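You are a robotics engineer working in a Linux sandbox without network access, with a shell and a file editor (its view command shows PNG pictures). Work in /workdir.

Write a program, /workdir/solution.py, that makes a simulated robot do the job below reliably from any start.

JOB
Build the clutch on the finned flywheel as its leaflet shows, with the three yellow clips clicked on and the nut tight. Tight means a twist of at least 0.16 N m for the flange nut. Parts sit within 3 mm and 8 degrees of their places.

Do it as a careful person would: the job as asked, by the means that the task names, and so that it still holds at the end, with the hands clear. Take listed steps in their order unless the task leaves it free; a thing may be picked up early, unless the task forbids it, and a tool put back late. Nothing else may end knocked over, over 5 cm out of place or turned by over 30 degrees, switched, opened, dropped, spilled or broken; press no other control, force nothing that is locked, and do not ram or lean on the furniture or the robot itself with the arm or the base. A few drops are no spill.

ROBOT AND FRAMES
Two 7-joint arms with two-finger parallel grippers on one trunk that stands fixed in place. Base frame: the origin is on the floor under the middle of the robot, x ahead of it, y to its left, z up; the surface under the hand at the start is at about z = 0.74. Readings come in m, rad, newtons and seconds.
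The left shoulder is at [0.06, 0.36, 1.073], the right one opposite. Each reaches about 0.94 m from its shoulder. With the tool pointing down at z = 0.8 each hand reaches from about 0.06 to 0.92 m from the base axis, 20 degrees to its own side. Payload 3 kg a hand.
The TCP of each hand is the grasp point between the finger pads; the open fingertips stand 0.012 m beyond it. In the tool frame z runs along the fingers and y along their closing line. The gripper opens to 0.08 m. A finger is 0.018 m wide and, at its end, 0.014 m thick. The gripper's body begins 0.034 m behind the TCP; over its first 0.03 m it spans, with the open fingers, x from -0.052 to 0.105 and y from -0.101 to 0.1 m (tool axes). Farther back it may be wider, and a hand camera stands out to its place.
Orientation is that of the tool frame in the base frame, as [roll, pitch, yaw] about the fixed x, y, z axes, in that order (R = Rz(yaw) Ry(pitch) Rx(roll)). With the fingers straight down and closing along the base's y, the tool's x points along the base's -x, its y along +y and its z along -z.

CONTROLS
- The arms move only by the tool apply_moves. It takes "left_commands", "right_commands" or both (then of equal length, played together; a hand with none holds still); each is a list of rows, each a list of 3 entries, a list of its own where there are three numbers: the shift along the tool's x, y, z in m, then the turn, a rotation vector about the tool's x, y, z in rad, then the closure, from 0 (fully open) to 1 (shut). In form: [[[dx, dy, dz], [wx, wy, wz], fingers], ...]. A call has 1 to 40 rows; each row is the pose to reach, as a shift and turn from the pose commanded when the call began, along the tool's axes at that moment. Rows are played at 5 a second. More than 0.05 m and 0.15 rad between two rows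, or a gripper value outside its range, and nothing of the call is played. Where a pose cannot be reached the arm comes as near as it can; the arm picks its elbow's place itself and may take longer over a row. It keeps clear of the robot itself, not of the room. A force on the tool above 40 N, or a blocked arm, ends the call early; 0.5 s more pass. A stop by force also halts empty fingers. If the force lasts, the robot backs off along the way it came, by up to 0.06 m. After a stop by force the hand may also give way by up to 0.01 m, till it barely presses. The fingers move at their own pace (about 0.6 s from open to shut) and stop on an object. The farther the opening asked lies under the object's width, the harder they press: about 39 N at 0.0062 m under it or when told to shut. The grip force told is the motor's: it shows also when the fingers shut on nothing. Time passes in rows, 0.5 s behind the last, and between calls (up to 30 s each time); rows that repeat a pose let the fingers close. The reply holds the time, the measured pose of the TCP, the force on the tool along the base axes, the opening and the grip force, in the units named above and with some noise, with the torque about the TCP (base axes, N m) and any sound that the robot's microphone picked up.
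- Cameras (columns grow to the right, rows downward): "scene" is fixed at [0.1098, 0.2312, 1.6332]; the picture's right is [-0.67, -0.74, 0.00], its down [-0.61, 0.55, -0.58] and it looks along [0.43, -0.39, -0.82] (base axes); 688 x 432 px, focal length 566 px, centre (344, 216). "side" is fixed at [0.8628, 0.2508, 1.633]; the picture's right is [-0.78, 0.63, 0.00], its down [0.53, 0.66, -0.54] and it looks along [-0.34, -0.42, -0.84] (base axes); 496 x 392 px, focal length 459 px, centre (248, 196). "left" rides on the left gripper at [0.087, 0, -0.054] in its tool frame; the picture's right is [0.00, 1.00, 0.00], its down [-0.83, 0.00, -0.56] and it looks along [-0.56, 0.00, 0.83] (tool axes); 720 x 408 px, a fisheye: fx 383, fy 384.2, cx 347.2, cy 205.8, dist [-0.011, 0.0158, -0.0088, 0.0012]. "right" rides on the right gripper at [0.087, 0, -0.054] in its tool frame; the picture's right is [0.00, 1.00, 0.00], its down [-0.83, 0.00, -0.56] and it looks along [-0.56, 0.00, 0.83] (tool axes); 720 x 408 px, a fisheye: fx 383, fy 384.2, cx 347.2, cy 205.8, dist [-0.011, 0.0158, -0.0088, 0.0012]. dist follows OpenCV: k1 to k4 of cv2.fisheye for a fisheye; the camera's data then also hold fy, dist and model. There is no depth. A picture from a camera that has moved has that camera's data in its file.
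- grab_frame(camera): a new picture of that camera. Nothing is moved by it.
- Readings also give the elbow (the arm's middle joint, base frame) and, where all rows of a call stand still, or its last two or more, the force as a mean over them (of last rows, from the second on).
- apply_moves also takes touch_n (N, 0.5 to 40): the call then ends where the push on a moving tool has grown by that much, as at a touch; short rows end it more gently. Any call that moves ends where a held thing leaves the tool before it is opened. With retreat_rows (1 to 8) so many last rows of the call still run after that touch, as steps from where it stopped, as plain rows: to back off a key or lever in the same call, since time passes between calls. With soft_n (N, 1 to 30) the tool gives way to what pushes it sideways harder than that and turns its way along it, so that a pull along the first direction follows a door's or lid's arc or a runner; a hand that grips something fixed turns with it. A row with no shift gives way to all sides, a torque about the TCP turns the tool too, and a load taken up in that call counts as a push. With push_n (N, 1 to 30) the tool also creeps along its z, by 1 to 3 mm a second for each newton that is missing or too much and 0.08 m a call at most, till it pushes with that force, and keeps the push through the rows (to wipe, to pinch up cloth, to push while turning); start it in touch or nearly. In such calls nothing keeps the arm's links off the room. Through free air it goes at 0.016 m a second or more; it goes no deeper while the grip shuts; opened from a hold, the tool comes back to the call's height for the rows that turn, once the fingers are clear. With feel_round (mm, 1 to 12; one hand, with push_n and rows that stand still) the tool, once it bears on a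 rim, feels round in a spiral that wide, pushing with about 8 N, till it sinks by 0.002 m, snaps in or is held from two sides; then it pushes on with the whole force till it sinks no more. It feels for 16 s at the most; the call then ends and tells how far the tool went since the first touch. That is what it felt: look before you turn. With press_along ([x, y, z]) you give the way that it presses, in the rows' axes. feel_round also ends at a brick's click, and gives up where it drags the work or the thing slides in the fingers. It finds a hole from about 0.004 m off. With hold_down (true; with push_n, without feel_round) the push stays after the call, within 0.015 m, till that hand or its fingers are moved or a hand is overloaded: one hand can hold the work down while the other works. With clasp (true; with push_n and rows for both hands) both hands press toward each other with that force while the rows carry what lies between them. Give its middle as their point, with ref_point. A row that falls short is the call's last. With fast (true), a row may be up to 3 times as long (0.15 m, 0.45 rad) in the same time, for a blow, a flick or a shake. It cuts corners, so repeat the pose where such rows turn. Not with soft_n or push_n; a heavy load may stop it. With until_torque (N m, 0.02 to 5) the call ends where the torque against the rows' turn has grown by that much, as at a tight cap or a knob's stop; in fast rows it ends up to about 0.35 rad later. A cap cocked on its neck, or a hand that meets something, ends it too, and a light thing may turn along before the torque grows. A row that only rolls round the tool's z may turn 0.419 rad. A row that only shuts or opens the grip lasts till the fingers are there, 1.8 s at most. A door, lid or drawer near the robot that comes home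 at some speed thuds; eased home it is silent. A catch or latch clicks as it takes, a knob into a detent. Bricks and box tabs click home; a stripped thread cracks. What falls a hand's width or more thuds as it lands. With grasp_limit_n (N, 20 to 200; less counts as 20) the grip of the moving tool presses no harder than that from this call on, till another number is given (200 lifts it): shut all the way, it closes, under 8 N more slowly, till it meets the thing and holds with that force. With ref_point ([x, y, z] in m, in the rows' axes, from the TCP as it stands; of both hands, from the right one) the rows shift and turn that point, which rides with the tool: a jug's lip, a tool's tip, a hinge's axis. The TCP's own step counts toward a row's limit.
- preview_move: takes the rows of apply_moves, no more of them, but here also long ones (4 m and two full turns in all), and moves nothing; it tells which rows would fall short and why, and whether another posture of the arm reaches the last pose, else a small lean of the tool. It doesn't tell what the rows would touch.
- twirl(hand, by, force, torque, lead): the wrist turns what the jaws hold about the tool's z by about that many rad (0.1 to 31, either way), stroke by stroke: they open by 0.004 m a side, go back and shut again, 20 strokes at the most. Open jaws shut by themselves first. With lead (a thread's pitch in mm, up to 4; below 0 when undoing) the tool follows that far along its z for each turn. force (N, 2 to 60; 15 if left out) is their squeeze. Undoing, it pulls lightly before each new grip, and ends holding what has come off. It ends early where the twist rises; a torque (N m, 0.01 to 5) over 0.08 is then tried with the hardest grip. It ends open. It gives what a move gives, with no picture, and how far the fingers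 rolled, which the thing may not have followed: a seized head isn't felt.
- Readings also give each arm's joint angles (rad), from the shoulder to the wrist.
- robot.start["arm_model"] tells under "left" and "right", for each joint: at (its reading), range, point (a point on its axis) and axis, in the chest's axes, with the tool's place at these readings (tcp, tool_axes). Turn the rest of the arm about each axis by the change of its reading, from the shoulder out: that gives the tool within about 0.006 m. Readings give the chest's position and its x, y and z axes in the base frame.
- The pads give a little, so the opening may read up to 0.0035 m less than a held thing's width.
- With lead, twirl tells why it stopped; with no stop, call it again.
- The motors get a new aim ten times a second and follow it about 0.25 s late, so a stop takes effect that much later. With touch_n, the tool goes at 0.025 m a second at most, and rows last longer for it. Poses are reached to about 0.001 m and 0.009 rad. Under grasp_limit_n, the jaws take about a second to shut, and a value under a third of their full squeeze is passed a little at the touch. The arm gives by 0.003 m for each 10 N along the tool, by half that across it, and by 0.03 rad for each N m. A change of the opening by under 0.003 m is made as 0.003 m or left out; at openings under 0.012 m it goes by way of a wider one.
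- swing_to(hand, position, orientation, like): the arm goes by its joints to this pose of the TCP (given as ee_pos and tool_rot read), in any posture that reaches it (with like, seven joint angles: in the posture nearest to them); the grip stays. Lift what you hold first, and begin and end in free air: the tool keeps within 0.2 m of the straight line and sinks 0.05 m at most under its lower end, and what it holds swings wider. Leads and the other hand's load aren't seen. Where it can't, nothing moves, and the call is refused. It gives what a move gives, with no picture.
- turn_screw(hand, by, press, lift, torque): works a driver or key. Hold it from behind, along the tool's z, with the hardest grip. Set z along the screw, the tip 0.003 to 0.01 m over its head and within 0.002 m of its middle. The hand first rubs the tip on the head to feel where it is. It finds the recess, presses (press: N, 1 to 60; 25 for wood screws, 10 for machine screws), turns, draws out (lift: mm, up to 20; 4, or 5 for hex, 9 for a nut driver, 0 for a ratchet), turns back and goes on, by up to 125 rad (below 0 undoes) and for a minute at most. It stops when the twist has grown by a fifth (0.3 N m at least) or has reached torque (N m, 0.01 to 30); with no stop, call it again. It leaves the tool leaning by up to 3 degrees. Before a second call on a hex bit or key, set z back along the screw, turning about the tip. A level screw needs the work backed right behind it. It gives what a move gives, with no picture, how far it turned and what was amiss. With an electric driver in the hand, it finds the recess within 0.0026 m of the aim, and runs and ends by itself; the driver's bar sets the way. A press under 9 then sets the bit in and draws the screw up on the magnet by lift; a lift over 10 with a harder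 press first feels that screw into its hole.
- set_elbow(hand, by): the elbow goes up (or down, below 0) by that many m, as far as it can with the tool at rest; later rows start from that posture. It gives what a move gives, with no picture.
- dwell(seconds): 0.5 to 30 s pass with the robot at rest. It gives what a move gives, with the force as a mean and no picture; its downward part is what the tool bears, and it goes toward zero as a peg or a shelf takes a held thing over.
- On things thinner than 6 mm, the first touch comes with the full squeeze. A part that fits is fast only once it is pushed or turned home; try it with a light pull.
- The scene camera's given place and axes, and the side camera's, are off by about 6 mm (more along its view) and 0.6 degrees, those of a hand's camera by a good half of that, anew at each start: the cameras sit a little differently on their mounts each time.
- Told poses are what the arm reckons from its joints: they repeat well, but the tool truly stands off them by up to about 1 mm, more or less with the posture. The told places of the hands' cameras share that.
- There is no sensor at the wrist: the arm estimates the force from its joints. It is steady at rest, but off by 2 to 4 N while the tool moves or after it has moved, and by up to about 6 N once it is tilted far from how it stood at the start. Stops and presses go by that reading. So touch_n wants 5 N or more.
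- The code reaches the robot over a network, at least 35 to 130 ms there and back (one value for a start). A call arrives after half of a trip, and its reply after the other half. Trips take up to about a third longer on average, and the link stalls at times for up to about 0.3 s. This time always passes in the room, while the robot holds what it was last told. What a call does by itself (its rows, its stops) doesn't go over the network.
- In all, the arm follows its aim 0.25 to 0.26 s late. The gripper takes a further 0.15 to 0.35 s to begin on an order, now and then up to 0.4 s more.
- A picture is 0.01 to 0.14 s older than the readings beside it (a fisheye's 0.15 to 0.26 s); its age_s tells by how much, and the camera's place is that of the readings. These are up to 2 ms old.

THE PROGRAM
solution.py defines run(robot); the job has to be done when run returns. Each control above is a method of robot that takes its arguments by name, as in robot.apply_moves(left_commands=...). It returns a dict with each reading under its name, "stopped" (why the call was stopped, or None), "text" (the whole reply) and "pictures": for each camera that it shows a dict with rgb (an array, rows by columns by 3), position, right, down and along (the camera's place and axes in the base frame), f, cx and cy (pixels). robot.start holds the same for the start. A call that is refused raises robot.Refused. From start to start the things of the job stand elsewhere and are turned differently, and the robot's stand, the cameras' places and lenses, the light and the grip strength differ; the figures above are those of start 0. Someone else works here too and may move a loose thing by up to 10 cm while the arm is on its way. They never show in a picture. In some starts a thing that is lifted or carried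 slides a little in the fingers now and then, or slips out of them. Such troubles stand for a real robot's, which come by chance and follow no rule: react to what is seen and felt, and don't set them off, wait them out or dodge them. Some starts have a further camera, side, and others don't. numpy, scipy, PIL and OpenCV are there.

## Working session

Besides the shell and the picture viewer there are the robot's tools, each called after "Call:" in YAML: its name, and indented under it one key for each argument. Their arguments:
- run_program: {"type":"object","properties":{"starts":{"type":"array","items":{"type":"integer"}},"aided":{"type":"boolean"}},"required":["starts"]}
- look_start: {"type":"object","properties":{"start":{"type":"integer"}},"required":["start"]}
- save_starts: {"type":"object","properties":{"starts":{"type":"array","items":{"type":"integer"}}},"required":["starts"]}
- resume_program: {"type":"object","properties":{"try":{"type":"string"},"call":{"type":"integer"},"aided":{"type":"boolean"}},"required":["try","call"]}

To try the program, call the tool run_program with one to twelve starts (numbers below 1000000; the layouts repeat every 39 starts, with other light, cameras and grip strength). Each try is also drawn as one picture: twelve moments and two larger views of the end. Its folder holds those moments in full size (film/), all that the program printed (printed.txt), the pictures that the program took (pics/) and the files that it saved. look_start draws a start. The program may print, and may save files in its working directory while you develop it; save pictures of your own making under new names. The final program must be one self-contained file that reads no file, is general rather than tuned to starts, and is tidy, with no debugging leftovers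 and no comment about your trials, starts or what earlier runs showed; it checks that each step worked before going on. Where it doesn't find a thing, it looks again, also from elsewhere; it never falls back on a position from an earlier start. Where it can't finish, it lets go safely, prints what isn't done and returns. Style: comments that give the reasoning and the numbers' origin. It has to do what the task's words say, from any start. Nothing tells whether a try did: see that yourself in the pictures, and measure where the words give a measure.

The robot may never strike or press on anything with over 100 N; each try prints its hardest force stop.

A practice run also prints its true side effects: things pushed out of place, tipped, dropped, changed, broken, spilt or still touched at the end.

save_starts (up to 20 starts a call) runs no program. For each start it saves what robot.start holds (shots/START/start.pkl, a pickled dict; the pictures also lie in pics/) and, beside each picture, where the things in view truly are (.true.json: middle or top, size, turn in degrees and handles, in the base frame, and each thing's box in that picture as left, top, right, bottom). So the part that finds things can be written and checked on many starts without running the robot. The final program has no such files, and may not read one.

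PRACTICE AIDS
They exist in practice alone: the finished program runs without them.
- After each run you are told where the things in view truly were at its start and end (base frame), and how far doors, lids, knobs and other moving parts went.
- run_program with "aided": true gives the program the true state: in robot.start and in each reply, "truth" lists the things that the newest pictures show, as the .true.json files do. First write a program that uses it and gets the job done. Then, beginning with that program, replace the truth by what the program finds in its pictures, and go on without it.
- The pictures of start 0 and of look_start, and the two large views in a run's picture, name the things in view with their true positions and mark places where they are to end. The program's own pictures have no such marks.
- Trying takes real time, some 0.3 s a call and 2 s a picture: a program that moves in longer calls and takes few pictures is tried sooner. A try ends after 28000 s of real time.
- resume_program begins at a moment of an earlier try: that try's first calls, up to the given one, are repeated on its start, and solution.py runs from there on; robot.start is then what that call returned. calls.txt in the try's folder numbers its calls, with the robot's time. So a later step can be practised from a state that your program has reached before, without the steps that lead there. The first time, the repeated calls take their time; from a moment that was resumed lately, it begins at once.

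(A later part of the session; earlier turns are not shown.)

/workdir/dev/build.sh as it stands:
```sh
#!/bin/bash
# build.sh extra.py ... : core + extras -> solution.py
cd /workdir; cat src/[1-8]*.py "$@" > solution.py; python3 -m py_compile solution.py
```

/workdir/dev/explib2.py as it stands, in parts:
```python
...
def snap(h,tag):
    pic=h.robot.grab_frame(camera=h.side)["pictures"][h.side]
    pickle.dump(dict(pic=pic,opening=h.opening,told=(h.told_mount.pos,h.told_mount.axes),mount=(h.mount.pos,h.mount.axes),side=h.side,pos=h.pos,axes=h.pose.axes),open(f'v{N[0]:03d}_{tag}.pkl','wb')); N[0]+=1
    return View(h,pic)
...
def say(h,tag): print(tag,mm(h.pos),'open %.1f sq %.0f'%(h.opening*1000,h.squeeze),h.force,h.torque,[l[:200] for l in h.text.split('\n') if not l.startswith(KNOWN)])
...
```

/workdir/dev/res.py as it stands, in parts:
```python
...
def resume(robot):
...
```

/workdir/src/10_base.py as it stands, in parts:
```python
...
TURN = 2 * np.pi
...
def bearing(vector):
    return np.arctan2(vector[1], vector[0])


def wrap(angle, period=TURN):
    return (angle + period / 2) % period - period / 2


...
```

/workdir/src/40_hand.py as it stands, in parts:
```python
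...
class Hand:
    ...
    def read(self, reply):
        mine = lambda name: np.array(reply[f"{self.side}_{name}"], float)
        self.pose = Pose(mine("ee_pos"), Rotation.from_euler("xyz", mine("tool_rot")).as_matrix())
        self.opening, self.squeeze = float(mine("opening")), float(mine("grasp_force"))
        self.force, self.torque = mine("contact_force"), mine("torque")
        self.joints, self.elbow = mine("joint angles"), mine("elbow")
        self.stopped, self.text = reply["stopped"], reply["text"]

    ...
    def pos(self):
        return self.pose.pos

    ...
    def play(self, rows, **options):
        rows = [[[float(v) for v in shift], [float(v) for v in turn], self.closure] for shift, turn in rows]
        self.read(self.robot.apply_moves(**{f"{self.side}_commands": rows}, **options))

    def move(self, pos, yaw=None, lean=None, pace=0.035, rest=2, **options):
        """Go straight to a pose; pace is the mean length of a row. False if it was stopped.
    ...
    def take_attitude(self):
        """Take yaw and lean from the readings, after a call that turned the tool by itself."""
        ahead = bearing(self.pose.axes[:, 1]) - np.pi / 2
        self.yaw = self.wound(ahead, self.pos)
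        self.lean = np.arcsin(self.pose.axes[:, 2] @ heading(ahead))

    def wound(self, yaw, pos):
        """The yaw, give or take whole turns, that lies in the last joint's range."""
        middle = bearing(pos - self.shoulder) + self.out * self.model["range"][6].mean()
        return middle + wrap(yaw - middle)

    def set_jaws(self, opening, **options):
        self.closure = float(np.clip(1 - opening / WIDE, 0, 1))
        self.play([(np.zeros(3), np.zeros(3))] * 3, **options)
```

View /workdir/tmp/a.png

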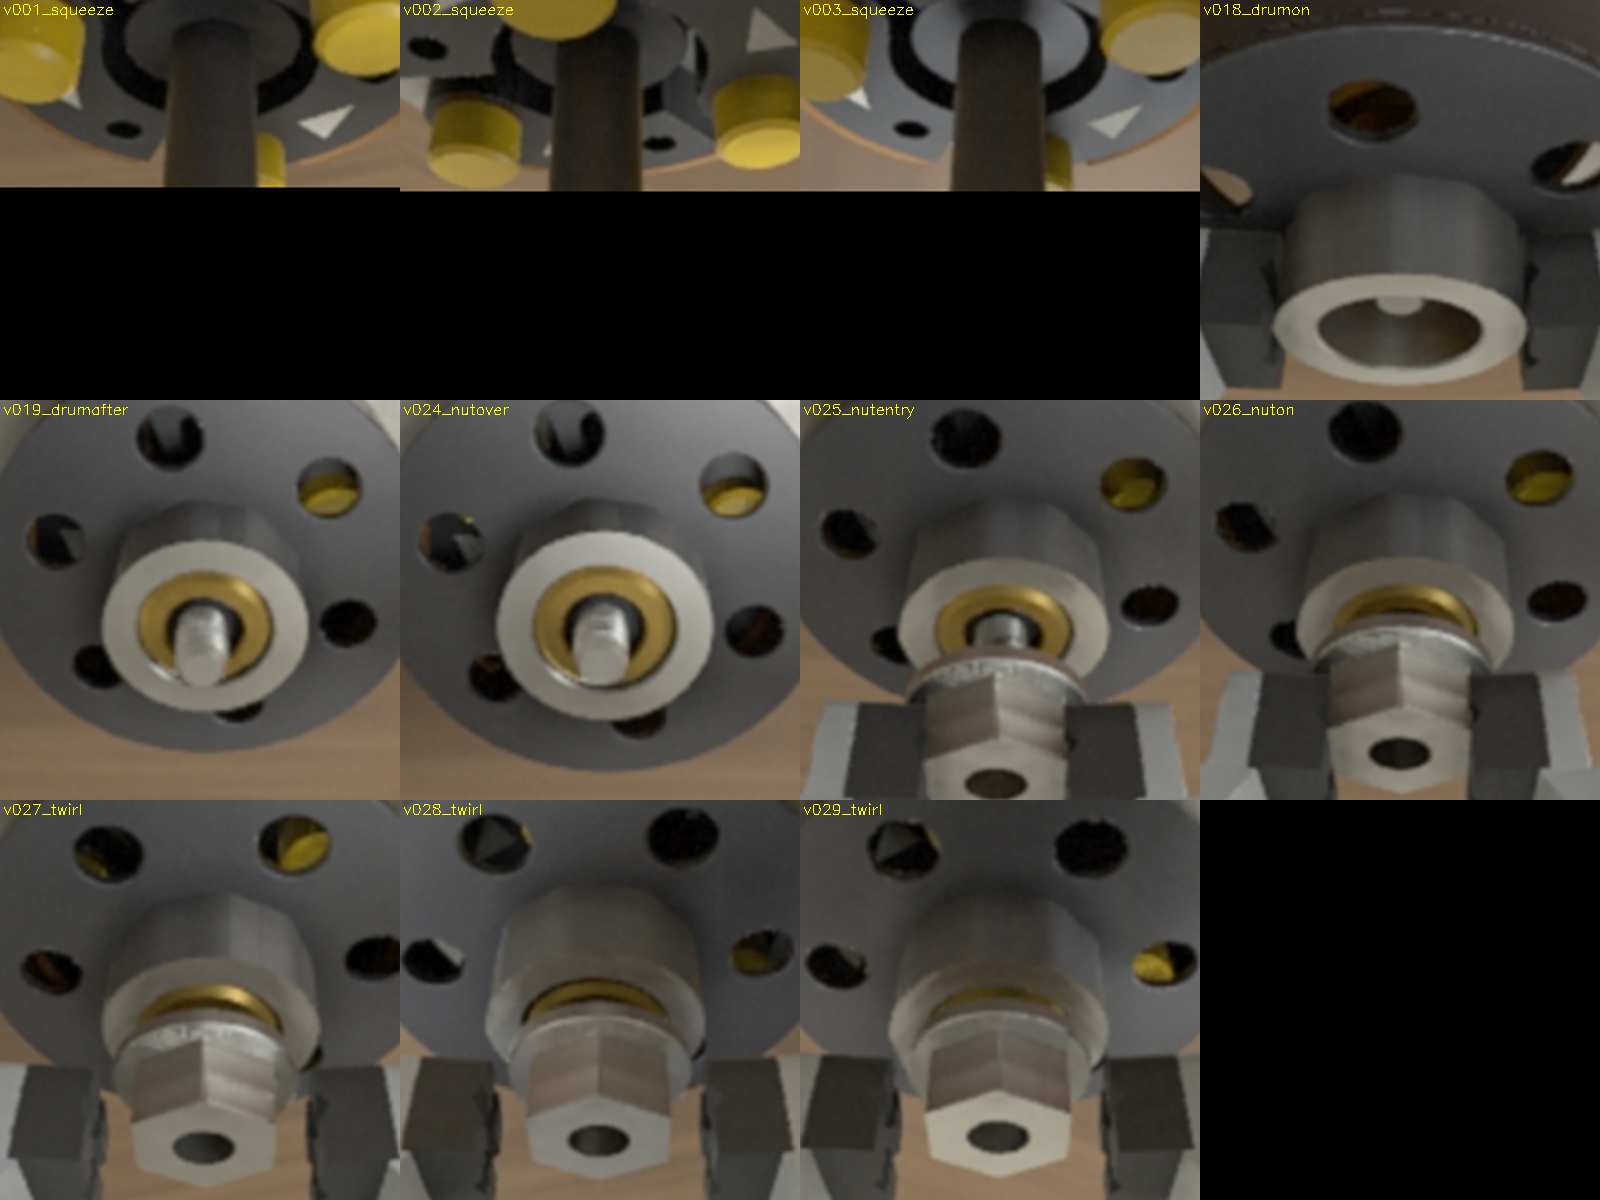

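```bash
cd /workdir; cat > dev/exp8.py <<'EOF'
def truth(robot): return [(t['name'][-5:],t['centre'],t['yaw'],t['tilt']) for t in robot.grab_frame(camera='right')['truth'] if 'nut' in t['name'] or 'fly' in t['name']]
def roll(A,by,step,lead=0.00125,**o):
    n=int(np.ceil(abs(by)/step)); y0=A.yaw
    A.play([([0,0,lead*by*i/n/TURN],[0,0,by*i/n]) for i in range(1,n+1)],**o)
    A.take_attitude(); return y0-A.yaw
def run(robot):
  try:
    L,A=resume(robot); Z=np.zeros(3); A.closure=1.0; say(A,'start'); print(A.yaw,A.joints,truth(robot))
    z0=A.pos[2]; total=0; c=A.pos.copy()
    d=roll(A,2*np.pi/3,0.35,until_torque=0.2); total+=d; say(A,'stroke %.2f'%d)
    for i in range(9):
        A.set_jaws(0.028)
        top=A.yaw+np.floor((A.wound(0,c)*0+bearing(c-A.shoulder)+3.4-A.yaw)/(np.pi/3))*np.pi/3
        back=top-A.yaw; roll(A,-back,0.4,0); A.set_jaws(0.0); say(A,'regrip')
        d=roll(A,5*np.pi/3,0.35 if A.pos[2]>z0-0.0055 else 0.14,until_torque=0.2); total+=d; say(A,'stroke %.2f total %.2f'%(d,total)); print(A.joints,truth(robot))
        if A.stopped: break
    snap(A,'seated')
    for tq in (0.15,0.25,0.35,0.5,0.7,1.0):
        A.set_jaws(0.028); roll(A,-np.pi/3,0.4,0); A.set_jaws(0.0); A.play([(Z,Z)]*8,push_n=25,hold_down=True); say(A,'regrip')
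        d=roll(A,1.0,0.03,0,until_torque=tq,push_n=25); say(A,'tq %.2f turned %.2f'%(tq,d)); print(truth(robot))
        A.read(robot.dwell(seconds=0.5)); say(A,'dwell')
  except SystemExit: pass
EOF
dev/build.sh dev/explib2.py dev/res.py dev/exp8.py
```

```text
(no output)
```

Call:
resume_program:
  try: "011_start0"
  call: 433
  aided: true

```text
start 0: the program crashed; ended at 592 s after 16 calls; force stops 0; side effects: none; picture: runs/012_start0/film.png
truly, at the start (base frame, m): finned flywheel middle [0.431, -0.136, 0.776], turned -100.0 degrees; copper shim middle [0.595, 0.086, 0.756], turned -90.0 degrees; clutch shoe middle [0.563, -0.233, 0.746], turned -167.0 degrees; copper shim middle [0.591, 0.052, 0.751], turned -98.0 degrees; clutch shoe middle [0.666, -0.113, 0.746], turned 10.0 degrees; copper shim middle [0.594, 0.01, 0.747], turned -93.0 degrees; clutch shoe middle [0.465, 0.036, 0.746], turned -29.0 degrees; bronze bush middle [0.549, -0.318, 0.756], turned -179.0 degrees; clutch drum middle [0.708, -0.422, 0.76], turned -175.0 degrees; pivot clip middle [0.72, -0.232, 0.744], turned 33.0 degrees; pivot clip middle [0.783, -0.221, 0.744], turned 154.0 degrees; pivot clip middle [0.535, -0.074, 0.744], turned 118.0 degrees; flange nut middle [0.691, -0.046, 0.747], turned 120.0 degrees; valve cap middle [0.595, 0.281, 0.751], turned -90.0 degrees; valve cap middle [0.595, 0.353, 0.751], turned -90.0 degrees; inlet strainer middle [0.68, 0.32, 0.766], turned -90.0 degrees
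truly, at the end (base frame, m): finned flywheel middle [0.43, -0.136, 0.776], turned -101.0 degrees; clutch shoe middle [0.45, -0.125, 0.768], turned -9.0 degrees; clutch shoe middle [0.411, -0.123, 0.768], turned 111.0 degrees; clutch shoe middle [0.429, -0.158, 0.768], turned -129.0 degrees; bronze bush middle [0.43, -0.135, 0.786], turned -175.0 degrees; clutch drum middle [0.431, -0.135, 0.782], turned -171.0 degrees; pivot clip middle [0.455, -0.14, 0.778], turned -163.0 degrees; pivot clip middle [0.422, -0.112, 0.778], turned 69.0 degrees; pivot clip middle [0.413, -0.155, 0.778], turned 166.0 degrees; flange nut middle [0.43, -0.136, 0.816], turned 153.0 degrees; valve cap middle [0.595, 0.425, 0.751], turned -90.0 degrees; valve cap middle [0.595, 0.353, 0.751], turned -90.0 degrees; valve cap middle [0.595, 0.281, 0.751], turned -90.0 degrees; sealing ring middle [0.68, 0.415, 0.757], turned -90.0 degrees; inlet strainer middle [0.68, 0.32, 0.766], turned -90.0 degrees
.0006,  0.5557]), 'along': array([ 0.5557, -0.0003, -0.8314]), 'f': 383.0, 'cx': 347.2, 'cy': 205.8, 'fy': 384.2, 'dist': array([-0.011 ,  0.0158, -0.0088,  0.0012]), 'model': 'fisheye', 'age_s': 0.223}
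start [ 430.7 -135.7  827. ] open 18.4 sq 39 [0.5 0.  0.5] [0.04 0.1  0.  ] []
0.0005946903134705916 [ 0.384  0.187  0.147  2.613 -0.07   0.349  0.592] [('wheel', [0.43, -0.136, 0.776], -100.0, 0), ('e nut', [0.43, -0.136, 0.817], 150.0, 0)]
stroke 0.98 [ 430.8 -135.7  826.8] open 18.4 sq 40 [0.1 0.4 0.4] [-0.05  0.18  0.2 ] ['stopped in row 4 (right hand): the torque grew by the amount asked; the commanded pose is now the measured one']
regrip [ 429.9 -135.4  827.3] open 18.4 sq 39 [-0.6 -0.1  1.3] [0.15 0.11 0.17] []
stroke -1.04 total -0.05 [ 430.4 -135.9  826.1] open 18.4 sq 39 [-2.6 -2.4  1.1] [ 0.18 -0.1   0.01] []
[ 1.58   0.347 -0.92   2.574  0.702  0.447  2.075] [('wheel', [0.43, -0.136, 0.776], -100.0, 0), ('e nut', [0.43, -0.136, 0.816], 153.0, 0)]
regrip [ 430.7 -135.7  826. ] open 20.9 sq 39 [-0.2 -0.1 -0.5] [0.19 0.18 0.04] []
stroke 0.01 total -0.04 [ 430.1 -135.3  826. ] open 20.9 sq 39 [-1.4  0.8  0.7] [-0.02  0.25  0.1 ] ['right hand out of reach, approached as far as the arm can: row 1 (row 1: joint 7 at its end (1 is at the shoulder); short by 0.0 m and 0.349 rad)']
[ 2.084  1.234 -1.405  2.485  1.491  1.215  2.07 ] [('wheel', [0.43, -0.136, 0.776], -101.0, 0), ('e nut', [0.43, -0.136, 0.816], 153.0, 0)]
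Traceback (most recent call last):
  File "solution.py", line 688, in run
    back=top-A.yaw; roll(A,-back,0.4,0); A.set_jaws(0.0); say(A,'regrip')
                    ~~~~^^^^^^^^^^^^^^^
  File "solution.py", line 678, in roll
    A.play([([0,0,lead*by*i/n/TURN],[0,0,by*i/n]) for i in range(1,n+1)],**o)
    ~~~~~~^^^^^^^^^^^^^^^^^^^^^^^^^^^^^^^^^^^^^^^^^^^^^^^^^^^^^^^^^^^^^^^^^^^
  File "solution.py", line 556, in play
    self.read(self.robot.apply_moves(**{f"{self.side}_commands": rows}, **options))
              ~~~~~~~~~~~~~~~~~~~~~~^^^^^^^^^^^^^^^^^^^^^^^^^^^^^^^^^^^^^^^^^^^^^^
Refused: the rows must be a list of 1 to 40 entries
```

```bash
cd /workdir; cut -c1-330 runs/012_start0/printed.txt | tail -n +2 | head -40
```

```text
start [ 430.7 -135.7  827. ] open 18.4 sq 39 [0.5 0.  0.5] [0.04 0.1  0.  ] []
0.0005946903134705916 [ 0.384  0.187  0.147  2.613 -0.07   0.349  0.592] [('wheel', [0.43, -0.136, 0.776], -100.0, 0), ('e nut', [0.43, -0.136, 0.817], 150.0, 0)]
stroke 0.98 [ 430.8 -135.7  826.8] open 18.4 sq 40 [0.1 0.4 0.4] [-0.05  0.18  0.2 ] ['stopped in row 4 (right hand): the torque grew by the amount asked; the commanded pose is now the measured one']
regrip [ 429.9 -135.4  827.3] open 18.4 sq 39 [-0.6 -0.1  1.3] [0.15 0.11 0.17] []
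stroke -1.04 total -0.05 [ 430.4 -135.9  826.1] open 18.4 sq 39 [-2.6 -2.4  1.1] [ 0.18 -0.1   0.01] []
[ 1.58   0.347 -0.92   2.574  0.702  0.447  2.075] [('wheel', [0.43, -0.136, 0.776], -100.0, 0), ('e nut', [0.43, -0.136, 0.816], 153.0, 0)]
regrip [ 430.7 -135.7  826. ] open 20.9 sq 39 [-0.2 -0.1 -0.5] [0.19 0.18 0.04] []
stroke 0.01 total -0.04 [ 430.1 -135.3  826. ] open 20.9 sq 39 [-1.4  0.8  0.7] [-0.02  0.25  0.1 ] ['right hand out of reach, approached as far as the arm can: row 1 (row 1: joint 7 at its end (1 is at the shoulder); short by 0.0 m and 0.349 rad)']
[ 2.084  1.234 -1.405  2.485  1.491  1.215  2.07 ] [('wheel', [0.43, -0.136, 0.776], -101.0, 0), ('e nut', [0.43, -0.136, 0.816], 153.0, 0)]
Traceback (most recent call last):
  File "solution.py", line 688, in run
    back=top-A.yaw; roll(A,-back,0.4,0); A.set_jaws(0.0); say(A,'regrip')
                    ~~~~^^^^^^^^^^^^^^^
  File "solution.py", line 678, in roll
    A.play([([0,0,lead*by*i/n/TURN],[0,0,by*i/n]) for i in range(1,n+1)],**o)
    ~~~~~~^^^^^^^^^^^^^^^^^^^^^^^^^^^^^^^^^^^^^^^^^^^^^^^^^^^^^^^^^^^^^^^^^^^
  File "solution.py", line 556, in play
    self.read(self.robot.apply_moves(**{f"{self.side}_commands": rows}, **options))
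              ~~~~~~~~~~~~~~~~~~~~~~^^^^^^^^^^^^^^^^^^^^^^^^^^^^^^^^^^^^^^^^^^^^^^
Refused: the rows must be a list of 1 to 40 entries
```

```bash
cd /workdir; cat > dev/exp8.py <<'EOF'
def truth(robot): return [(t['name'][-5:],t['centre'],t['yaw'],t['tilt']) for t in robot.grab_frame(camera='right')['truth'] if 'nut' in t['name'] or 'fly' in t['name']]
def roll(A,by,step,lead=0.00125,**o):
    n=max(1,int(np.ceil(abs(by)/step))); y0=A.yaw
    A.play([([0,0,lead*by*i/n/TURN],[0,0,by*i/n]) for i in range(1,n+1)],**o)
    A.take_attitude(); A.yaw=(y0-by/2)+wrap(A.yaw-(y0-by/2)); return y0-A.yaw
def run(robot):
  try:
    L,A=resume(robot); Z=np.zeros(3); A.closure=1.0; say(A,'start'); print(A.yaw,A.joints,truth(robot))
    A.play([(Z,Z)]*5,push_n=5); say(A,'push')
    z0=A.pos[2]; total=0; c=A.pos.copy(); S=np.pi/3
    d=roll(A,S,0.35); total+=d; say(A,'stroke %.2f'%d)
    for i in range(14):
        A.set_jaws(0.028); roll(A,-(4*S if i or True else 0)-(A.yaw-(-S))*0+0 if i==0 else -(3*S-A.yaw),0.4,0); A.set_jaws(0.0)
        roll(A,0.1,0.05); say(A,'regrip')
        d=roll(A,4*S-0.1,0.35 if total<25 else 0.15,until_torque=0.15); total+=d+0.1; say(A,'stroke %.2f total %.2f'%(d,total)); print(A.joints,truth(robot))
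        if A.stopped: break
    snap(A,'seated')
    for tq in (0.1,0.2,0.3,0.5,0.7,1.0):
        A.set_jaws(0.028); roll(A,-S-0.1,0.4,0); roll(A,0.1,0.03,0); A.set_jaws(0.0); A.play([(Z,Z)]*8,push_n=25,hold_down=True); say(A,'regrip')
        d=roll(A,0.8,0.02,0,until_torque=tq,push_n=25); say(A,'tq %.2f turned %.2f'%(tq,d)); print(truth(robot))
        A.read(robot.dwell(seconds=0.5)); say(A,'dwell')
  except SystemExit: pass
EOF
dev/build.sh dev/explib2.py dev/res.py dev/exp8.py
```

```text
(no output)
```

Call:
resume_program:
  try: "011_start0"
  call: 433
  aided: true

```text
start 0: the program ran to its end; ended at 682 s after 60 calls; force stops 1, the hardest at 40 N; side effects: clutch drum is still touched; clutch nut is still touched; picture: runs/013_start0/film.png
truly, at the start (base frame, m): finned flywheel middle [0.431, -0.136, 0.776], turned -100.0 degrees; copper shim middle [0.595, 0.086, 0.756], turned -90.0 degrees; clutch shoe middle [0.563, -0.233, 0.746], turned -167.0 degrees; copper shim middle [0.591, 0.052, 0.751], turned -98.0 degrees; clutch shoe middle [0.666, -0.113, 0.746], turned 10.0 degrees; copper shim middle [0.594, 0.01, 0.747], turned -93.0 degrees; clutch shoe middle [0.465, 0.036, 0.746], turned -29.0 degrees; bronze bush middle [0.549, -0.318, 0.756], turned -179.0 degrees; clutch drum middle [0.708, -0.422, 0.76], turned -175.0 degrees; pivot clip middle [0.72, -0.232, 0.744], turned 33.0 degrees; pivot clip middle [0.783, -0.221, 0.744], turned 154.0 degrees; pivot clip middle [0.535, -0.074, 0.744], turned 118.0 degrees; flange nut middle [0.691, -0.046, 0.747], turned 120.0 degrees; valve cap middle [0.595, 0.281, 0.751], turned -90.0 degrees; valve cap middle [0.595, 0.353, 0.751], turned -90.0 degrees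; inlet strainer middle [0.68, 0.32, 0.766], turned -90.0 degrees
truly, at the end (base frame, m): finned flywheel middle [0.432, -0.135, 0.776], turned -101.0 degrees; clutch shoe middle [0.452, -0.124, 0.768], turned -10.0 degrees; clutch shoe middle [0.43, -0.157, 0.768], turned -129.0 degrees; bronze bush middle [0.432, -0.134, 0.786], turned -138.0 degrees; clutch drum middle [0.432, -0.134, 0.782], turned -136.0 degrees; pivot clip middle [0.457, -0.139, 0.778], turned -163.0 degrees; pivot clip middle [0.423, -0.11, 0.778], turned 69.0 degrees; flange nut middle [0.432, -0.134, 0.816], turned -135.0 degrees; valve cap middle [0.595, 0.425, 0.751], turned -90.0 degrees; valve cap middle [0.595, 0.353, 0.751], turned -90.0 degrees; valve cap middle [0.595, 0.281, 0.751], turned -90.0 degrees; sealing ring middle [0.68, 0.415, 0.757], turned -90.0 degrees; inlet strainer middle [0.68, 0.32, 0.766], turned -90.0 degrees
9] [ 0.14  0.09 -0.01] []
tq 0.10 turned 0.04 [ 431.3 -135.2  825. ] open 18.4 sq 39 [ 0.1 -1.   0.6] [0.12 0.24 0.14] ['stopped in row 4 (right hand): the torque grew by the amount asked; the commanded pose is now the measured one']
[('wheel', [0.431, -0.136, 0.776], -100.0, 0), ('e nut', [0.431, -0.136, 0.817], 64.0, 0)]
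dwell [ 431.3 -135.2  825. ] open 18.4 sq 39 [ 0.2 -1.   0. ] [0.12 0.23 0.13] []
regrip [ 431.5 -134.7  824.9] open 18.4 sq 39 [-3.9 -5.8 24.4] [0.22 0.15 0.06] []
tq 0.20 turned 0.80 [ 432.4 -134.9  824.8] open 18.4 sq 39 [-1.6 -2.9 22.9] [0.06 0.39 0.04] []
[('wheel', [0.432, -0.135, 0.776], -100.0, 0), ('e nut', [0.432, -0.135, 0.816], 18.0, 0)]
dwell [ 432.4 -134.9  824.8] open 18.4 sq 39 [-1.5 -2.7 22.5] [0.07 0.4  0.02] []
regrip [ 432.2 -135.   824.8] open 18.4 sq 39 [-3.1 -6.  25.1] [0.12 0.26 0.04] []
tq 0.30 turned 0.80 [ 432.9 -135.2  824.6] open 18.4 sq 39 [-3.7 -5.9 23.7] [ 0.09  0.32 -0.02] []
[('wheel', [0.432, -0.135, 0.776], -100.0, 0), ('e nut', [0.432, -0.135, 0.816], -33.0, 0)]
dwell [ 432.9 -135.1  824.6] open 18.4 sq 39 [-3.6 -5.7 23.5] [ 0.06  0.32 -0.06] []
regrip [ 433.  -134.2  814.1] open 25.6 sq 38 [-1.5 -2.6 25.3] [-0.02  0.15  0.04] []
tq 0.50 turned 0.30 [ 432.9 -134.7  814.1] open 25.6 sq 39 [-1.  -0.9  1. ] [0.14 0.14 0.  ] ['stopped in row 17 (right hand): the force on the tool passed its limit at 40 N (the readings are from after the stop); the commanded pose is now the measured one']
[('wheel', [0.432, -0.136, 0.776], -100.0, 0), ('e nut', [0.432, -0.136, 0.816], -50.0, 0)]
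dwell [ 432.9 -134.7  814.1] open 25.6 sq 39 [-1.1 -1.6  0.9] [ 0.13  0.14 -0.02] []
regrip [ 433.4 -134.6  814. ] open 25.2 sq 39 [-3.7 -4.7 23.4] [-0.01  0.24  0.1 ] []
tq 0.70 turned 0.79 [ 434.3 -135.2  814. ] open 25.2 sq 39 [-2.3 -7.7 23.5] [0.31 0.27 0.3 ] []
[('wheel', [0.433, -0.135, 0.776], -100.0, 0), ('e nut', [0.433, -0.135, 0.816], -94.0, 0)]
dwell [ 434.3 -135.2  814. ] open 25.2 sq 39 [-2.1 -7.7 23.5] [0.33 0.28 0.23] []
regrip [ 433.4 -129.8  814.1] open 24.8 sq 40 [-2.4 -5.8 24.4] [0.08 0.34 0.09] ['hardest press of base, trunk or arm so far: 51 N']
tq 1.00 turned 0.80 [ 436.7 -131.9  813.9] open 24.8 sq 39 [ 4.2 -9.3 23.9] [0.08 0.32 0.23] ['hardest press of base, trunk or arm so far: 51 N']
[('wheel', [0.432, -0.135, 0.776], -101.0, 0), ('e nut', [0.432, -0.135, 0.816], -135.0, 0)]
dwell [ 436.6 -131.8  813.9] open 24.8 sq 39 [ 4.6 -8.9 24.3] [0.11 0.4  0.22] ['hardest press of base, trunk or arm so far: 51 N']
```

```bash
cd /workdir; cut -c1-230 runs/013_start0/printed.txt | tail -n +2 | head -70
```

```text
start [ 430.7 -135.7  827. ] open 18.4 sq 39 [0.5 0.  0.5] [ 0.04  0.11 -0.01] []
0.0005946903134705916 [ 0.384  0.187  0.147  2.613 -0.07   0.349  0.592] [('wheel', [0.43, -0.136, 0.776], -100.0, 0), ('e nut', [0.43, -0.136, 0.817], 150.0, 0)]
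push [ 430.8 -135.6  827. ] open 18.4 sq 39 [-2.2 -2.4  4. ] [0.03 0.11 0.  ] []
stroke 1.05 [ 430.6 -136.1  826.8] open 18.4 sq 39 [-3.6 -2.9  6.2] [0.11 0.13 0.11] []
regrip [ 430.8 -135.1  825. ] open 18.4 sq 39 [ 0.6 -0.4  0.5] [0.09 0.27 0.03] []
stroke 0.32 total 1.47 [ 430.8 -135.3  824.9] open 18.4 sq 39 [-0.5  0.9  0.1] [0.04 0.19 0.01] ['stopped in row 3 (right hand): the torque grew by the amount asked; the commanded pose is now the measured one']
[-0.103  0.237  0.579  2.601 -0.358  0.367 -1.92 ] [('wheel', [0.43, -0.135, 0.776], -100.0, 0), ('e nut', [0.43, -0.135, 0.817], 66.0, 0)]
regrip [ 431.4 -135.2  824.9] open 18.4 sq 39 [-6.4 -4.4 22.9] [ 0.14  0.09 -0.01] []
tq 0.10 turned 0.04 [ 431.3 -135.2  825. ] open 18.4 sq 39 [ 0.1 -1.   0.6] [0.12 0.24 0.14] ['stopped in row 4 (right hand): the torque grew by the amount asked; the commanded pose is now the measured one']
[('wheel', [0.431, -0.136, 0.776], -100.0, 0), ('e nut', [0.431, -0.136, 0.817], 64.0, 0)]
dwell [ 431.3 -135.2  825. ] open 18.4 sq 39 [ 0.2 -1.   0. ] [0.12 0.23 0.13] []
regrip [ 431.5 -134.7  824.9] open 18.4 sq 39 [-3.9 -5.8 24.4] [0.22 0.15 0.06] []
tq 0.20 turned 0.80 [ 432.4 -134.9  824.8] open 18.4 sq 39 [-1.6 -2.9 22.9] [0.06 0.39 0.04] []
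[('wheel', [0.432, -0.135, 0.776], -100.0, 0), ('e nut', [0.432, -0.135, 0.816], 18.0, 0)]
dwell [ 432.4 -134.9  824.8] open 18.4 sq 39 [-1.5 -2.7 22.5] [0.07 0.4  0.02] []
regrip [ 432.2 -135.   824.8] open 18.4 sq 39 [-3.1 -6.  25.1] [0.12 0.26 0.04] []
tq 0.30 turned 0.80 [ 432.9 -135.2  824.6] open 18.4 sq 39 [-3.7 -5.9 23.7] [ 0.09  0.32 -0.02] []
[('wheel', [0.432, -0.135, 0.776], -100.0, 0), ('e nut', [0.432, -0.135, 0.816], -33.0, 0)]
dwell [ 432.9 -135.1  824.6] open 18.4 sq 39 [-3.6 -5.7 23.5] [ 0.06  0.32 -0.06] []
regrip [ 433.  -134.2  814.1] open 25.6 sq 38 [-1.5 -2.6 25.3] [-0.02  0.15  0.04] []
tq 0.50 turned 0.30 [ 432.9 -134.7  814.1] open 25.6 sq 39 [-1.  -0.9  1. ] [0.14 0.14 0.  ] ['stopped in row 17 (right hand): the force on the tool passed its limit at 40 N (the readings are from after the stop); the commanded po
[('wheel', [0.432, -0.136, 0.776], -100.0, 0), ('e nut', [0.432, -0.136, 0.816], -50.0, 0)]
dwell [ 432.9 -134.7  814.1] open 25.6 sq 39 [-1.1 -1.6  0.9] [ 0.13  0.14 -0.02] []
regrip [ 433.4 -134.6  814. ] open 25.2 sq 39 [-3.7 -4.7 23.4] [-0.01  0.24  0.1 ] []
tq 0.70 turned 0.79 [ 434.3 -135.2  814. ] open 25.2 sq 39 [-2.3 -7.7 23.5] [0.31 0.27 0.3 ] []
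[('wheel', [0.433, -0.135, 0.776], -100.0, 0), ('e nut', [0.433, -0.135, 0.816], -94.0, 0)]
dwell [ 434.3 -135.2  814. ] open 25.2 sq 39 [-2.1 -7.7 23.5] [0.33 0.28 0.23] []
regrip [ 433.4 -129.8  814.1] open 24.8 sq 40 [-2.4 -5.8 24.4] [0.08 0.34 0.09] ['hardest press of base, trunk or arm so far: 51 N']
tq 1.00 turned 0.80 [ 436.7 -131.9  813.9] open 24.8 sq 39 [ 4.2 -9.3 23.9] [0.08 0.32 0.23] ['hardest press of base, trunk or arm so far: 51 N']
[('wheel', [0.432, -0.135, 0.776], -101.0, 0), ('e nut', [0.432, -0.135, 0.816], -135.0, 0)]
dwell [ 436.6 -131.8  813.9] open 24.8 sq 39 [ 4.6 -8.9 24.3] [0.11 0.4  0.22] ['hardest press of base, trunk or arm so far: 51 N']
```

```bash
cd /workdir; cat > dev/exp8.py <<'EOF'
def truth(robot): return [(t['name'][-5:],t['centre'],t['yaw'],t['tilt']) for t in robot.grab_frame(camera='right')['truth'] if 'nut' in t['name'] or 'fly' in t['name']]
def roll(A,by,step,lead=0.00125,**o):
    n=max(1,int(np.ceil(abs(by)/step))); y0=A.yaw
    A.play([([0,0,lead*by*i/n/TURN],[0,0,by*i/n]) for i in range(1,n+1)],**o)
    A.take_attitude(); A.yaw=(y0-by/2)+wrap(A.yaw-(y0-by/2)); return y0-A.yaw
def run(robot):
  try:
    L,A=resume(robot); Z=np.zeros(3); A.closure=1.0; say(A,'start'); print(A.yaw,A.joints,truth(robot))
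    A.play([(Z,Z)]*5,push_n=5); say(A,'push')
    z0=A.pos[2]; total=0; c=A.pos.copy(); S=np.pi/3
    d=roll(A,S,0.35); total+=d; say(A,'stroke %.2f'%d)
    for i in range(24):
        n=4 if total<28 else 1
        A.set_jaws(0.028); roll(A,-n*S,0.4,0); A.move(np.array([c[0],c[1],z0-0.00125*total/TURN]),rest=0); A.set_jaws(0.0); t0=A.torque[2]
        d=roll(A,n*S,0.35 if n>1 else 0.08,until_torque=0.6); total+=d; say(A,'stroke %.2f total %.2f t0 %.2f'%(d,total,t0)); tr=truth(robot); print(tr)
        if A.stopped or abs(tr[0][2]+100)>10: break
    snap(A,'seated')
    for i in range(3):
        d=roll(A,0.1,0.02,0); say(A,'drag'); A.read(robot.dwell(seconds=1)); say(A,'dwell'); print(truth(robot))
    A.set_jaws(0.028); say(A,'open'); roll(A,0.05,0.02,0); say(A,'free')
  except SystemExit: pass
EOF
dev/build.sh dev/explib2.py dev/res.py dev/exp8.py
```

```text
(no output)
```

Call:
resume_program:
  try: "011_start0"
  call: 433
  aided: true

```text
start 0: the program ran to its end; ended at 673 s after 71 calls; force stops 0; side effects: none; picture: runs/014_start0/film.png
truly, at the start (base frame, m): finned flywheel middle [0.431, -0.136, 0.776], turned -100.0 degrees; copper shim middle [0.595, 0.086, 0.756], turned -90.0 degrees; clutch shoe middle [0.563, -0.233, 0.746], turned -167.0 degrees; copper shim middle [0.591, 0.052, 0.751], turned -98.0 degrees; clutch shoe middle [0.666, -0.113, 0.746], turned 10.0 degrees; copper shim middle [0.594, 0.01, 0.747], turned -93.0 degrees; clutch shoe middle [0.465, 0.036, 0.746], turned -29.0 degrees; bronze bush middle [0.549, -0.318, 0.756], turned -179.0 degrees; clutch drum middle [0.708, -0.422, 0.76], turned -175.0 degrees; pivot clip middle [0.72, -0.232, 0.744], turned 33.0 degrees; pivot clip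 middle [0.783, -0.221, 0.744], turned 154.0 degrees; pivot clip middle [0.535, -0.074, 0.744], turned 118.0 degrees; flange nut middle [0.691, -0.046, 0.747], turned 120.0 degrees; valve cap middle [0.595, 0.281, 0.751], turned -90.0 degrees; valve cap middle [0.595, 0.353, 0.751], turned -90.0 degrees; inlet strainer middle [0.68, 0.32, 0.766], turned -90.0 degrees
truly, at the end (base frame, m): finned flywheel middle [0.43, -0.134, 0.776], turned -112.0 degrees; clutch shoe middle [0.451, -0.127, 0.768], turned -20.0 degrees; clutch shoe middle [0.414, -0.118, 0.768], turned 100.0 degrees; clutch shoe middle [0.424, -0.155, 0.768], turned -140.0 degrees; bronze bush middle [0.43, -0.133, 0.786], turned 174.0 degrees; clutch drum middle [0.431, -0.133, 0.782], turned 178.0 degrees; pivot clip middle [0.453, -0.143, 0.778], turned -174.0 degrees; pivot clip middle [0.426, -0.109, 0.778], turned 58.0 degrees; flange nut middle [0.43, -0.134, 0.81], turned 72.0 degrees; valve cap middle [0.595, 0.425, 0.751], turned -90.0 degrees; valve cap middle [0.595, 0.353, 0.751], turned -90.0 degrees; valve cap middle [0.595, 0.281, 0.751], turned -90.0 degrees; sealing ring middle [0.68, 0.415, 0.757], turned -90.0 degrees; inlet strainer middle [0.68, 0.32, 0.766], turned -90.0 degrees
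 total 9.44 t0 0.01 [ 430.8 -136.   825.5] open 18.4 sq 39 [ 0.8 -0.4  0.1] [0.01 0.16 0.1 ] []
[('wheel', [0.43, -0.136, 0.776], -104.0, 0), ('e nut', [0.43, -0.136, 0.815], -30.0, 0)]
stroke 4.20 total 13.64 t0 0.10 [ 431.3 -135.6  824.6] open 18.4 sq 39 [2.3 1.4 0.3] [ 0.13  0.01 -0.01] []
[('wheel', [0.431, -0.136, 0.776], -105.0, 0), ('e nut', [0.431, -0.136, 0.814], 90.0, 0)]
stroke 4.20 total 17.84 t0 0.04 [ 430.7 -136.1  823.5] open 18.4 sq 38 [0.1 0.5 0.9] [-0.08  0.17  0.09] []
[('wheel', [0.43, -0.136, 0.776], -106.0, 0), ('e nut', [0.43, -0.136, 0.813], -150.0, 0)]
stroke 4.19 total 22.03 t0 -0.02 [ 430.9 -135.8  822.3] open 18.4 sq 39 [0.2 0.  1.1] [-0.06  0.24  0.02] []
[('wheel', [0.431, -0.135, 0.776], -106.0, 0), ('e nut', [0.431, -0.135, 0.813], -30.0, 0)]
stroke 4.20 total 26.23 t0 0.14 [ 430.9 -135.3  821.6] open 18.4 sq 39 [-0.6  0.3  0.2] [ 0.17 -0.02  0.07] []
[('wheel', [0.431, -0.135, 0.776], -106.0, 0), ('e nut', [0.431, -0.135, 0.812], 90.0, 0)]
stroke 4.20 total 30.43 t0 0.09 [ 429.3 -136.4  821. ] open 18.4 sq 40 [-1.6 -3.2  0.1] [0.26 0.23 0.11] []
[('wheel', [0.429, -0.135, 0.776], -110.0, 0), ('e nut', [0.429, -0.135, 0.811], -150.0, 0)]
stroke 1.05 total 31.49 t0 0.07 [ 430.  -136.6  819.9] open 18.4 sq 39 [1.2 1.4 0.6] [-0.08  0.29  0.05] []
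[('wheel', [0.429, -0.135, 0.776], -110.0, 0), ('e nut', [0.429, -0.135, 0.811], 149.0, 0)]
stroke 1.06 total 32.55 t0 0.02 [ 430.7 -135.5  821.3] open 18.4 sq 39 [-1.  -0.5  0. ] [-0.07  0.14  0.09] []
[('wheel', [0.43, -0.134, 0.776], -111.0, 0), ('e nut', [0.43, -0.134, 0.81], 89.0, 0)]
drag [ 430.6 -135.5  821.3] open 18.4 sq 39 [-1.4 -0.7 -0.8] [0.04 0.08 0.05] []
dwell [ 430.6 -135.5  821.3] open 18.4 sq 39 [-1.3 -0.3 -0.9] [0.04 0.08 0.04] []
[('wheel', [0.43, -0.134, 0.776], -111.0, 0), ('e nut', [0.43, -0.134, 0.81], 84.0, 0)]
drag [ 430.5 -135.4  821.3] open 18.4 sq 39 [-0.4 -0.9  1.2] [0.14 0.14 0.09] []
dwell [ 430.5 -135.4  821.3] open 18.4 sq 39 [-0.2 -0.9  1.2] [0.14 0.12 0.07] []
[('wheel', [0.43, -0.134, 0.776], -112.0, 0), ('e nut', [0.43, -0.134, 0.81], 78.0, 0)]
drag [ 430.3 -135.4  821.2] open 18.4 sq 39 [ 0.7 -1.2 -0.4] [0.   0.24 0.07] []
dwell [ 430.3 -135.4  821.2] open 18.4 sq 39 [ 0.7 -1.1 -0.4] [0.01 0.24 0.06] []
[('wheel', [0.43, -0.134, 0.776], -112.0, 0), ('e nut', [0.43, -0.134, 0.81], 72.0, 0)]
open [ 430.3 -135.4  821.2] open 28.4 sq 0 [ 1.  -0.9 -0.3] [0.01 0.25 0.05] []
free [ 430.5 -135.5  821.2] open 28.4 sq 0 [-0.2  0.  -1.4] [0.11 0.08 0.1 ] []
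```

```bash
cd /workdir; cut -c1-230 runs/014_start0/printed.txt | tail -n +2 | head -70; tail -22 runs/014_start0/calls.txt
```

```text
start [ 430.7 -135.7  827. ] open 18.4 sq 39 [0.5 0.  0.5] [ 0.04  0.11 -0.01] []
0.0005946903134705916 [ 0.384  0.187  0.147  2.613 -0.07   0.349  0.592] [('wheel', [0.43, -0.136, 0.776], -100.0, 0), ('e nut', [0.43, -0.136, 0.817], 150.0, 0)]
push [ 430.7 -135.7  827. ] open 18.4 sq 39 [-0.5 -0.7  3.4] [0.03 0.12 0.  ] []
stroke 1.05 [ 430.5 -136.2  826.8] open 18.4 sq 39 [-4.  -3.1  6.1] [0.17 0.1  0.15] []
stroke 4.20 total 5.25 t0 0.06 [ 431.2 -136.2  826. ] open 18.4 sq 39 [ 0.8 -0.4  0.6] [-0.04  0.07  0.03] []
[('wheel', [0.431, -0.137, 0.776], -102.0, 0), ('e nut', [0.431, -0.137, 0.816], -150.0, 0)]
stroke 4.20 total 9.44 t0 0.01 [ 430.8 -136.   825.5] open 18.4 sq 39 [ 0.8 -0.4  0.1] [0.01 0.16 0.1 ] []
[('wheel', [0.43, -0.136, 0.776], -104.0, 0), ('e nut', [0.43, -0.136, 0.815], -30.0, 0)]
stroke 4.20 total 13.64 t0 0.10 [ 431.3 -135.6  824.6] open 18.4 sq 39 [2.3 1.4 0.3] [ 0.13  0.01 -0.01] []
[('wheel', [0.431, -0.136, 0.776], -105.0, 0), ('e nut', [0.431, -0.136, 0.814], 90.0, 0)]
stroke 4.20 total 17.84 t0 0.04 [ 430.7 -136.1  823.5] open 18.4 sq 38 [0.1 0.5 0.9] [-0.08  0.17  0.09] []
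[('wheel', [0.43, -0.136, 0.776], -106.0, 0), ('e nut', [0.43, -0.136, 0.813], -150.0, 0)]
stroke 4.19 total 22.03 t0 -0.02 [ 430.9 -135.8  822.3] open 18.4 sq 39 [0.2 0.  1.1] [-0.06  0.24  0.02] []
[('wheel', [0.431, -0.135, 0.776], -106.0, 0), ('e nut', [0.431, -0.135, 0.813], -30.0, 0)]
stroke 4.20 total 26.23 t0 0.14 [ 430.9 -135.3  821.6] open 18.4 sq 39 [-0.6  0.3  0.2] [ 0.17 -0.02  0.07] []
[('wheel', [0.431, -0.135, 0.776], -106.0, 0), ('e nut', [0.431, -0.135, 0.812], 90.0, 0)]
stroke 4.20 total 30.43 t0 0.09 [ 429.3 -136.4  821. ] open 18.4 sq 40 [-1.6 -3.2  0.1] [0.26 0.23 0.11] []
[('wheel', [0.429, -0.135, 0.776], -110.0, 0), ('e nut', [0.429, -0.135, 0.811], -150.0, 0)]
stroke 1.05 total 31.49 t0 0.07 [ 430.  -136.6  819.9] open 18.4 sq 39 [1.2 1.4 0.6] [-0.08  0.29  0.05] []
[('wheel', [0.429, -0.135, 0.776], -110.0, 0), ('e nut', [0.429, -0.135, 0.811], 149.0, 0)]
stroke 1.06 total 32.55 t0 0.02 [ 430.7 -135.5  821.3] open 18.4 sq 39 [-1.  -0.5  0. ] [-0.07  0.14  0.09] []
[('wheel', [0.43, -0.134, 0.776], -111.0, 0), ('e nut', [0.43, -0.134, 0.81], 89.0, 0)]
drag [ 430.6 -135.5  821.3] open 18.4 sq 39 [-1.4 -0.7 -0.8] [0.04 0.08 0.05] []
dwell [ 430.6 -135.5  821.3] open 18.4 sq 39 [-1.3 -0.3 -0.9] [0.04 0.08 0.04] []
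[('wheel', [0.43, -0.134, 0.776], -111.0, 0), ('e nut', [0.43, -0.134, 0.81], 84.0, 0)]
drag [ 430.5 -135.4  821.3] open 18.4 sq 39 [-0.4 -0.9  1.2] [0.14 0.14 0.09] []
dwell [ 430.5 -135.4  821.3] open 18.4 sq 39 [-0.2 -0.9  1.2] [0.14 0.12 0.07] []
[('wheel', [0.43, -0.134, 0.776], -112.0, 0), ('e nut', [0.43, -0.134, 0.81], 78.0, 0)]
drag [ 430.3 -135.4  821.2] open 18.4 sq 39 [ 0.7 -1.2 -0.4] [0.   0.24 0.07] []
dwell [ 430.3 -135.4  821.2] open 18.4 sq 39 [ 0.7 -1.1 -0.4] [0.01 0.24 0.06] []
[('wheel', [0.43, -0.134, 0.776], -112.0, 0), ('e nut', [0.43, -0.134, 0.81], 72.0, 0)]
open [ 430.3 -135.4  821.2] open 28.4 sq 0 [ 1.  -0.9 -0.3] [0.01 0.25 0.05] []
free [ 430.5 -135.5  821.2] open 28.4 sq 0 [-0.2  0.  -1.4] [0.11 0.08 0.1 ] []
483 646.9 s apply_moves
484 648.5 s apply_moves
485 651.9 s apply_moves
486 652.0 s grab_frame
487 653.6 s apply_moves
488 654.8 s apply_moves
489 655.5 s apply_moves
490 657.1 s apply_moves
491 660.5 s apply_moves
492 660.5 s grab_frame
493 660.6 s grab_frame
494 662.2 s apply_moves
495 663.8 s dwell
496 663.8 s grab_frame
497 665.4 s apply_moves
498 667.0 s dwell
499 667.1 s grab_frame
500 668.6 s apply_moves
501 670.2 s dwell
502 670.3 s grab_frame
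503 671.6 s apply_moves
504 672.8 s apply_moves
```

```bash
cd /workdir; cat > dev/exp8.py <<'EOF'
def truth(robot): return [(t['name'][-5:],t['centre'],t['yaw'],t['tilt']) for t in robot.grab_frame(camera='right')['truth'] if 'nut' in t['name'] or 'fly' in t['name']]
def roll(A,by,step,lead=0.00125,**o):
    n=max(1,int(np.ceil(abs(by)/step))); y0=A.yaw
    A.play([([0,0,lead*by*i/n/TURN],[0,0,by*i/n]) for i in range(1,n+1)],**o)
    A.take_attitude(); A.yaw=(y0-by/2)+wrap(A.yaw-(y0-by/2)); return y0-A.yaw
def run(robot):
  try:
    L,A=resume(robot); Z=np.zeros(3); say(A,'start'); tr=truth(robot); print(A.yaw,A.joints,tr)
    total=0; S=np.pi/3; roll(A,-0.05,0.4,0); last=tr[0][2]
    for i in range(14):
        A.set_jaws(0.028); roll(A,-S,0.4,0); A.set_jaws(0.0); t0=A.torque[2]
        d=roll(A,S,0.08,until_torque=0.6); total+=d; say(A,'stroke %.2f total %.2f t0 %.2f'%(d,total,t0)); tr=truth(robot); print(tr)
        if A.stopped or abs(wrap(tr[0][2]-last,360))>10: break
        last=tr[0][2]
    snap(A,'seated')
    for i in range(4):
        d=roll(A,0.1,0.02,0); say(A,'drag'); print(truth(robot))
    A.set_jaws(0.028); say(A,'open')
    for i in range(3): roll(A,0.03,0.01,0); say(A,'free')
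    roll(A,-0.09-S,0.3,0)
    A.read(robot.twirl(hand='right',by=1.0,lead=1.25,torque=0.3)); say(A,'twirl'); print(truth(robot))
  except SystemExit: pass
EOF
dev/build.sh dev/explib2.py dev/res.py dev/exp8.py
```

```text
(no output)
```

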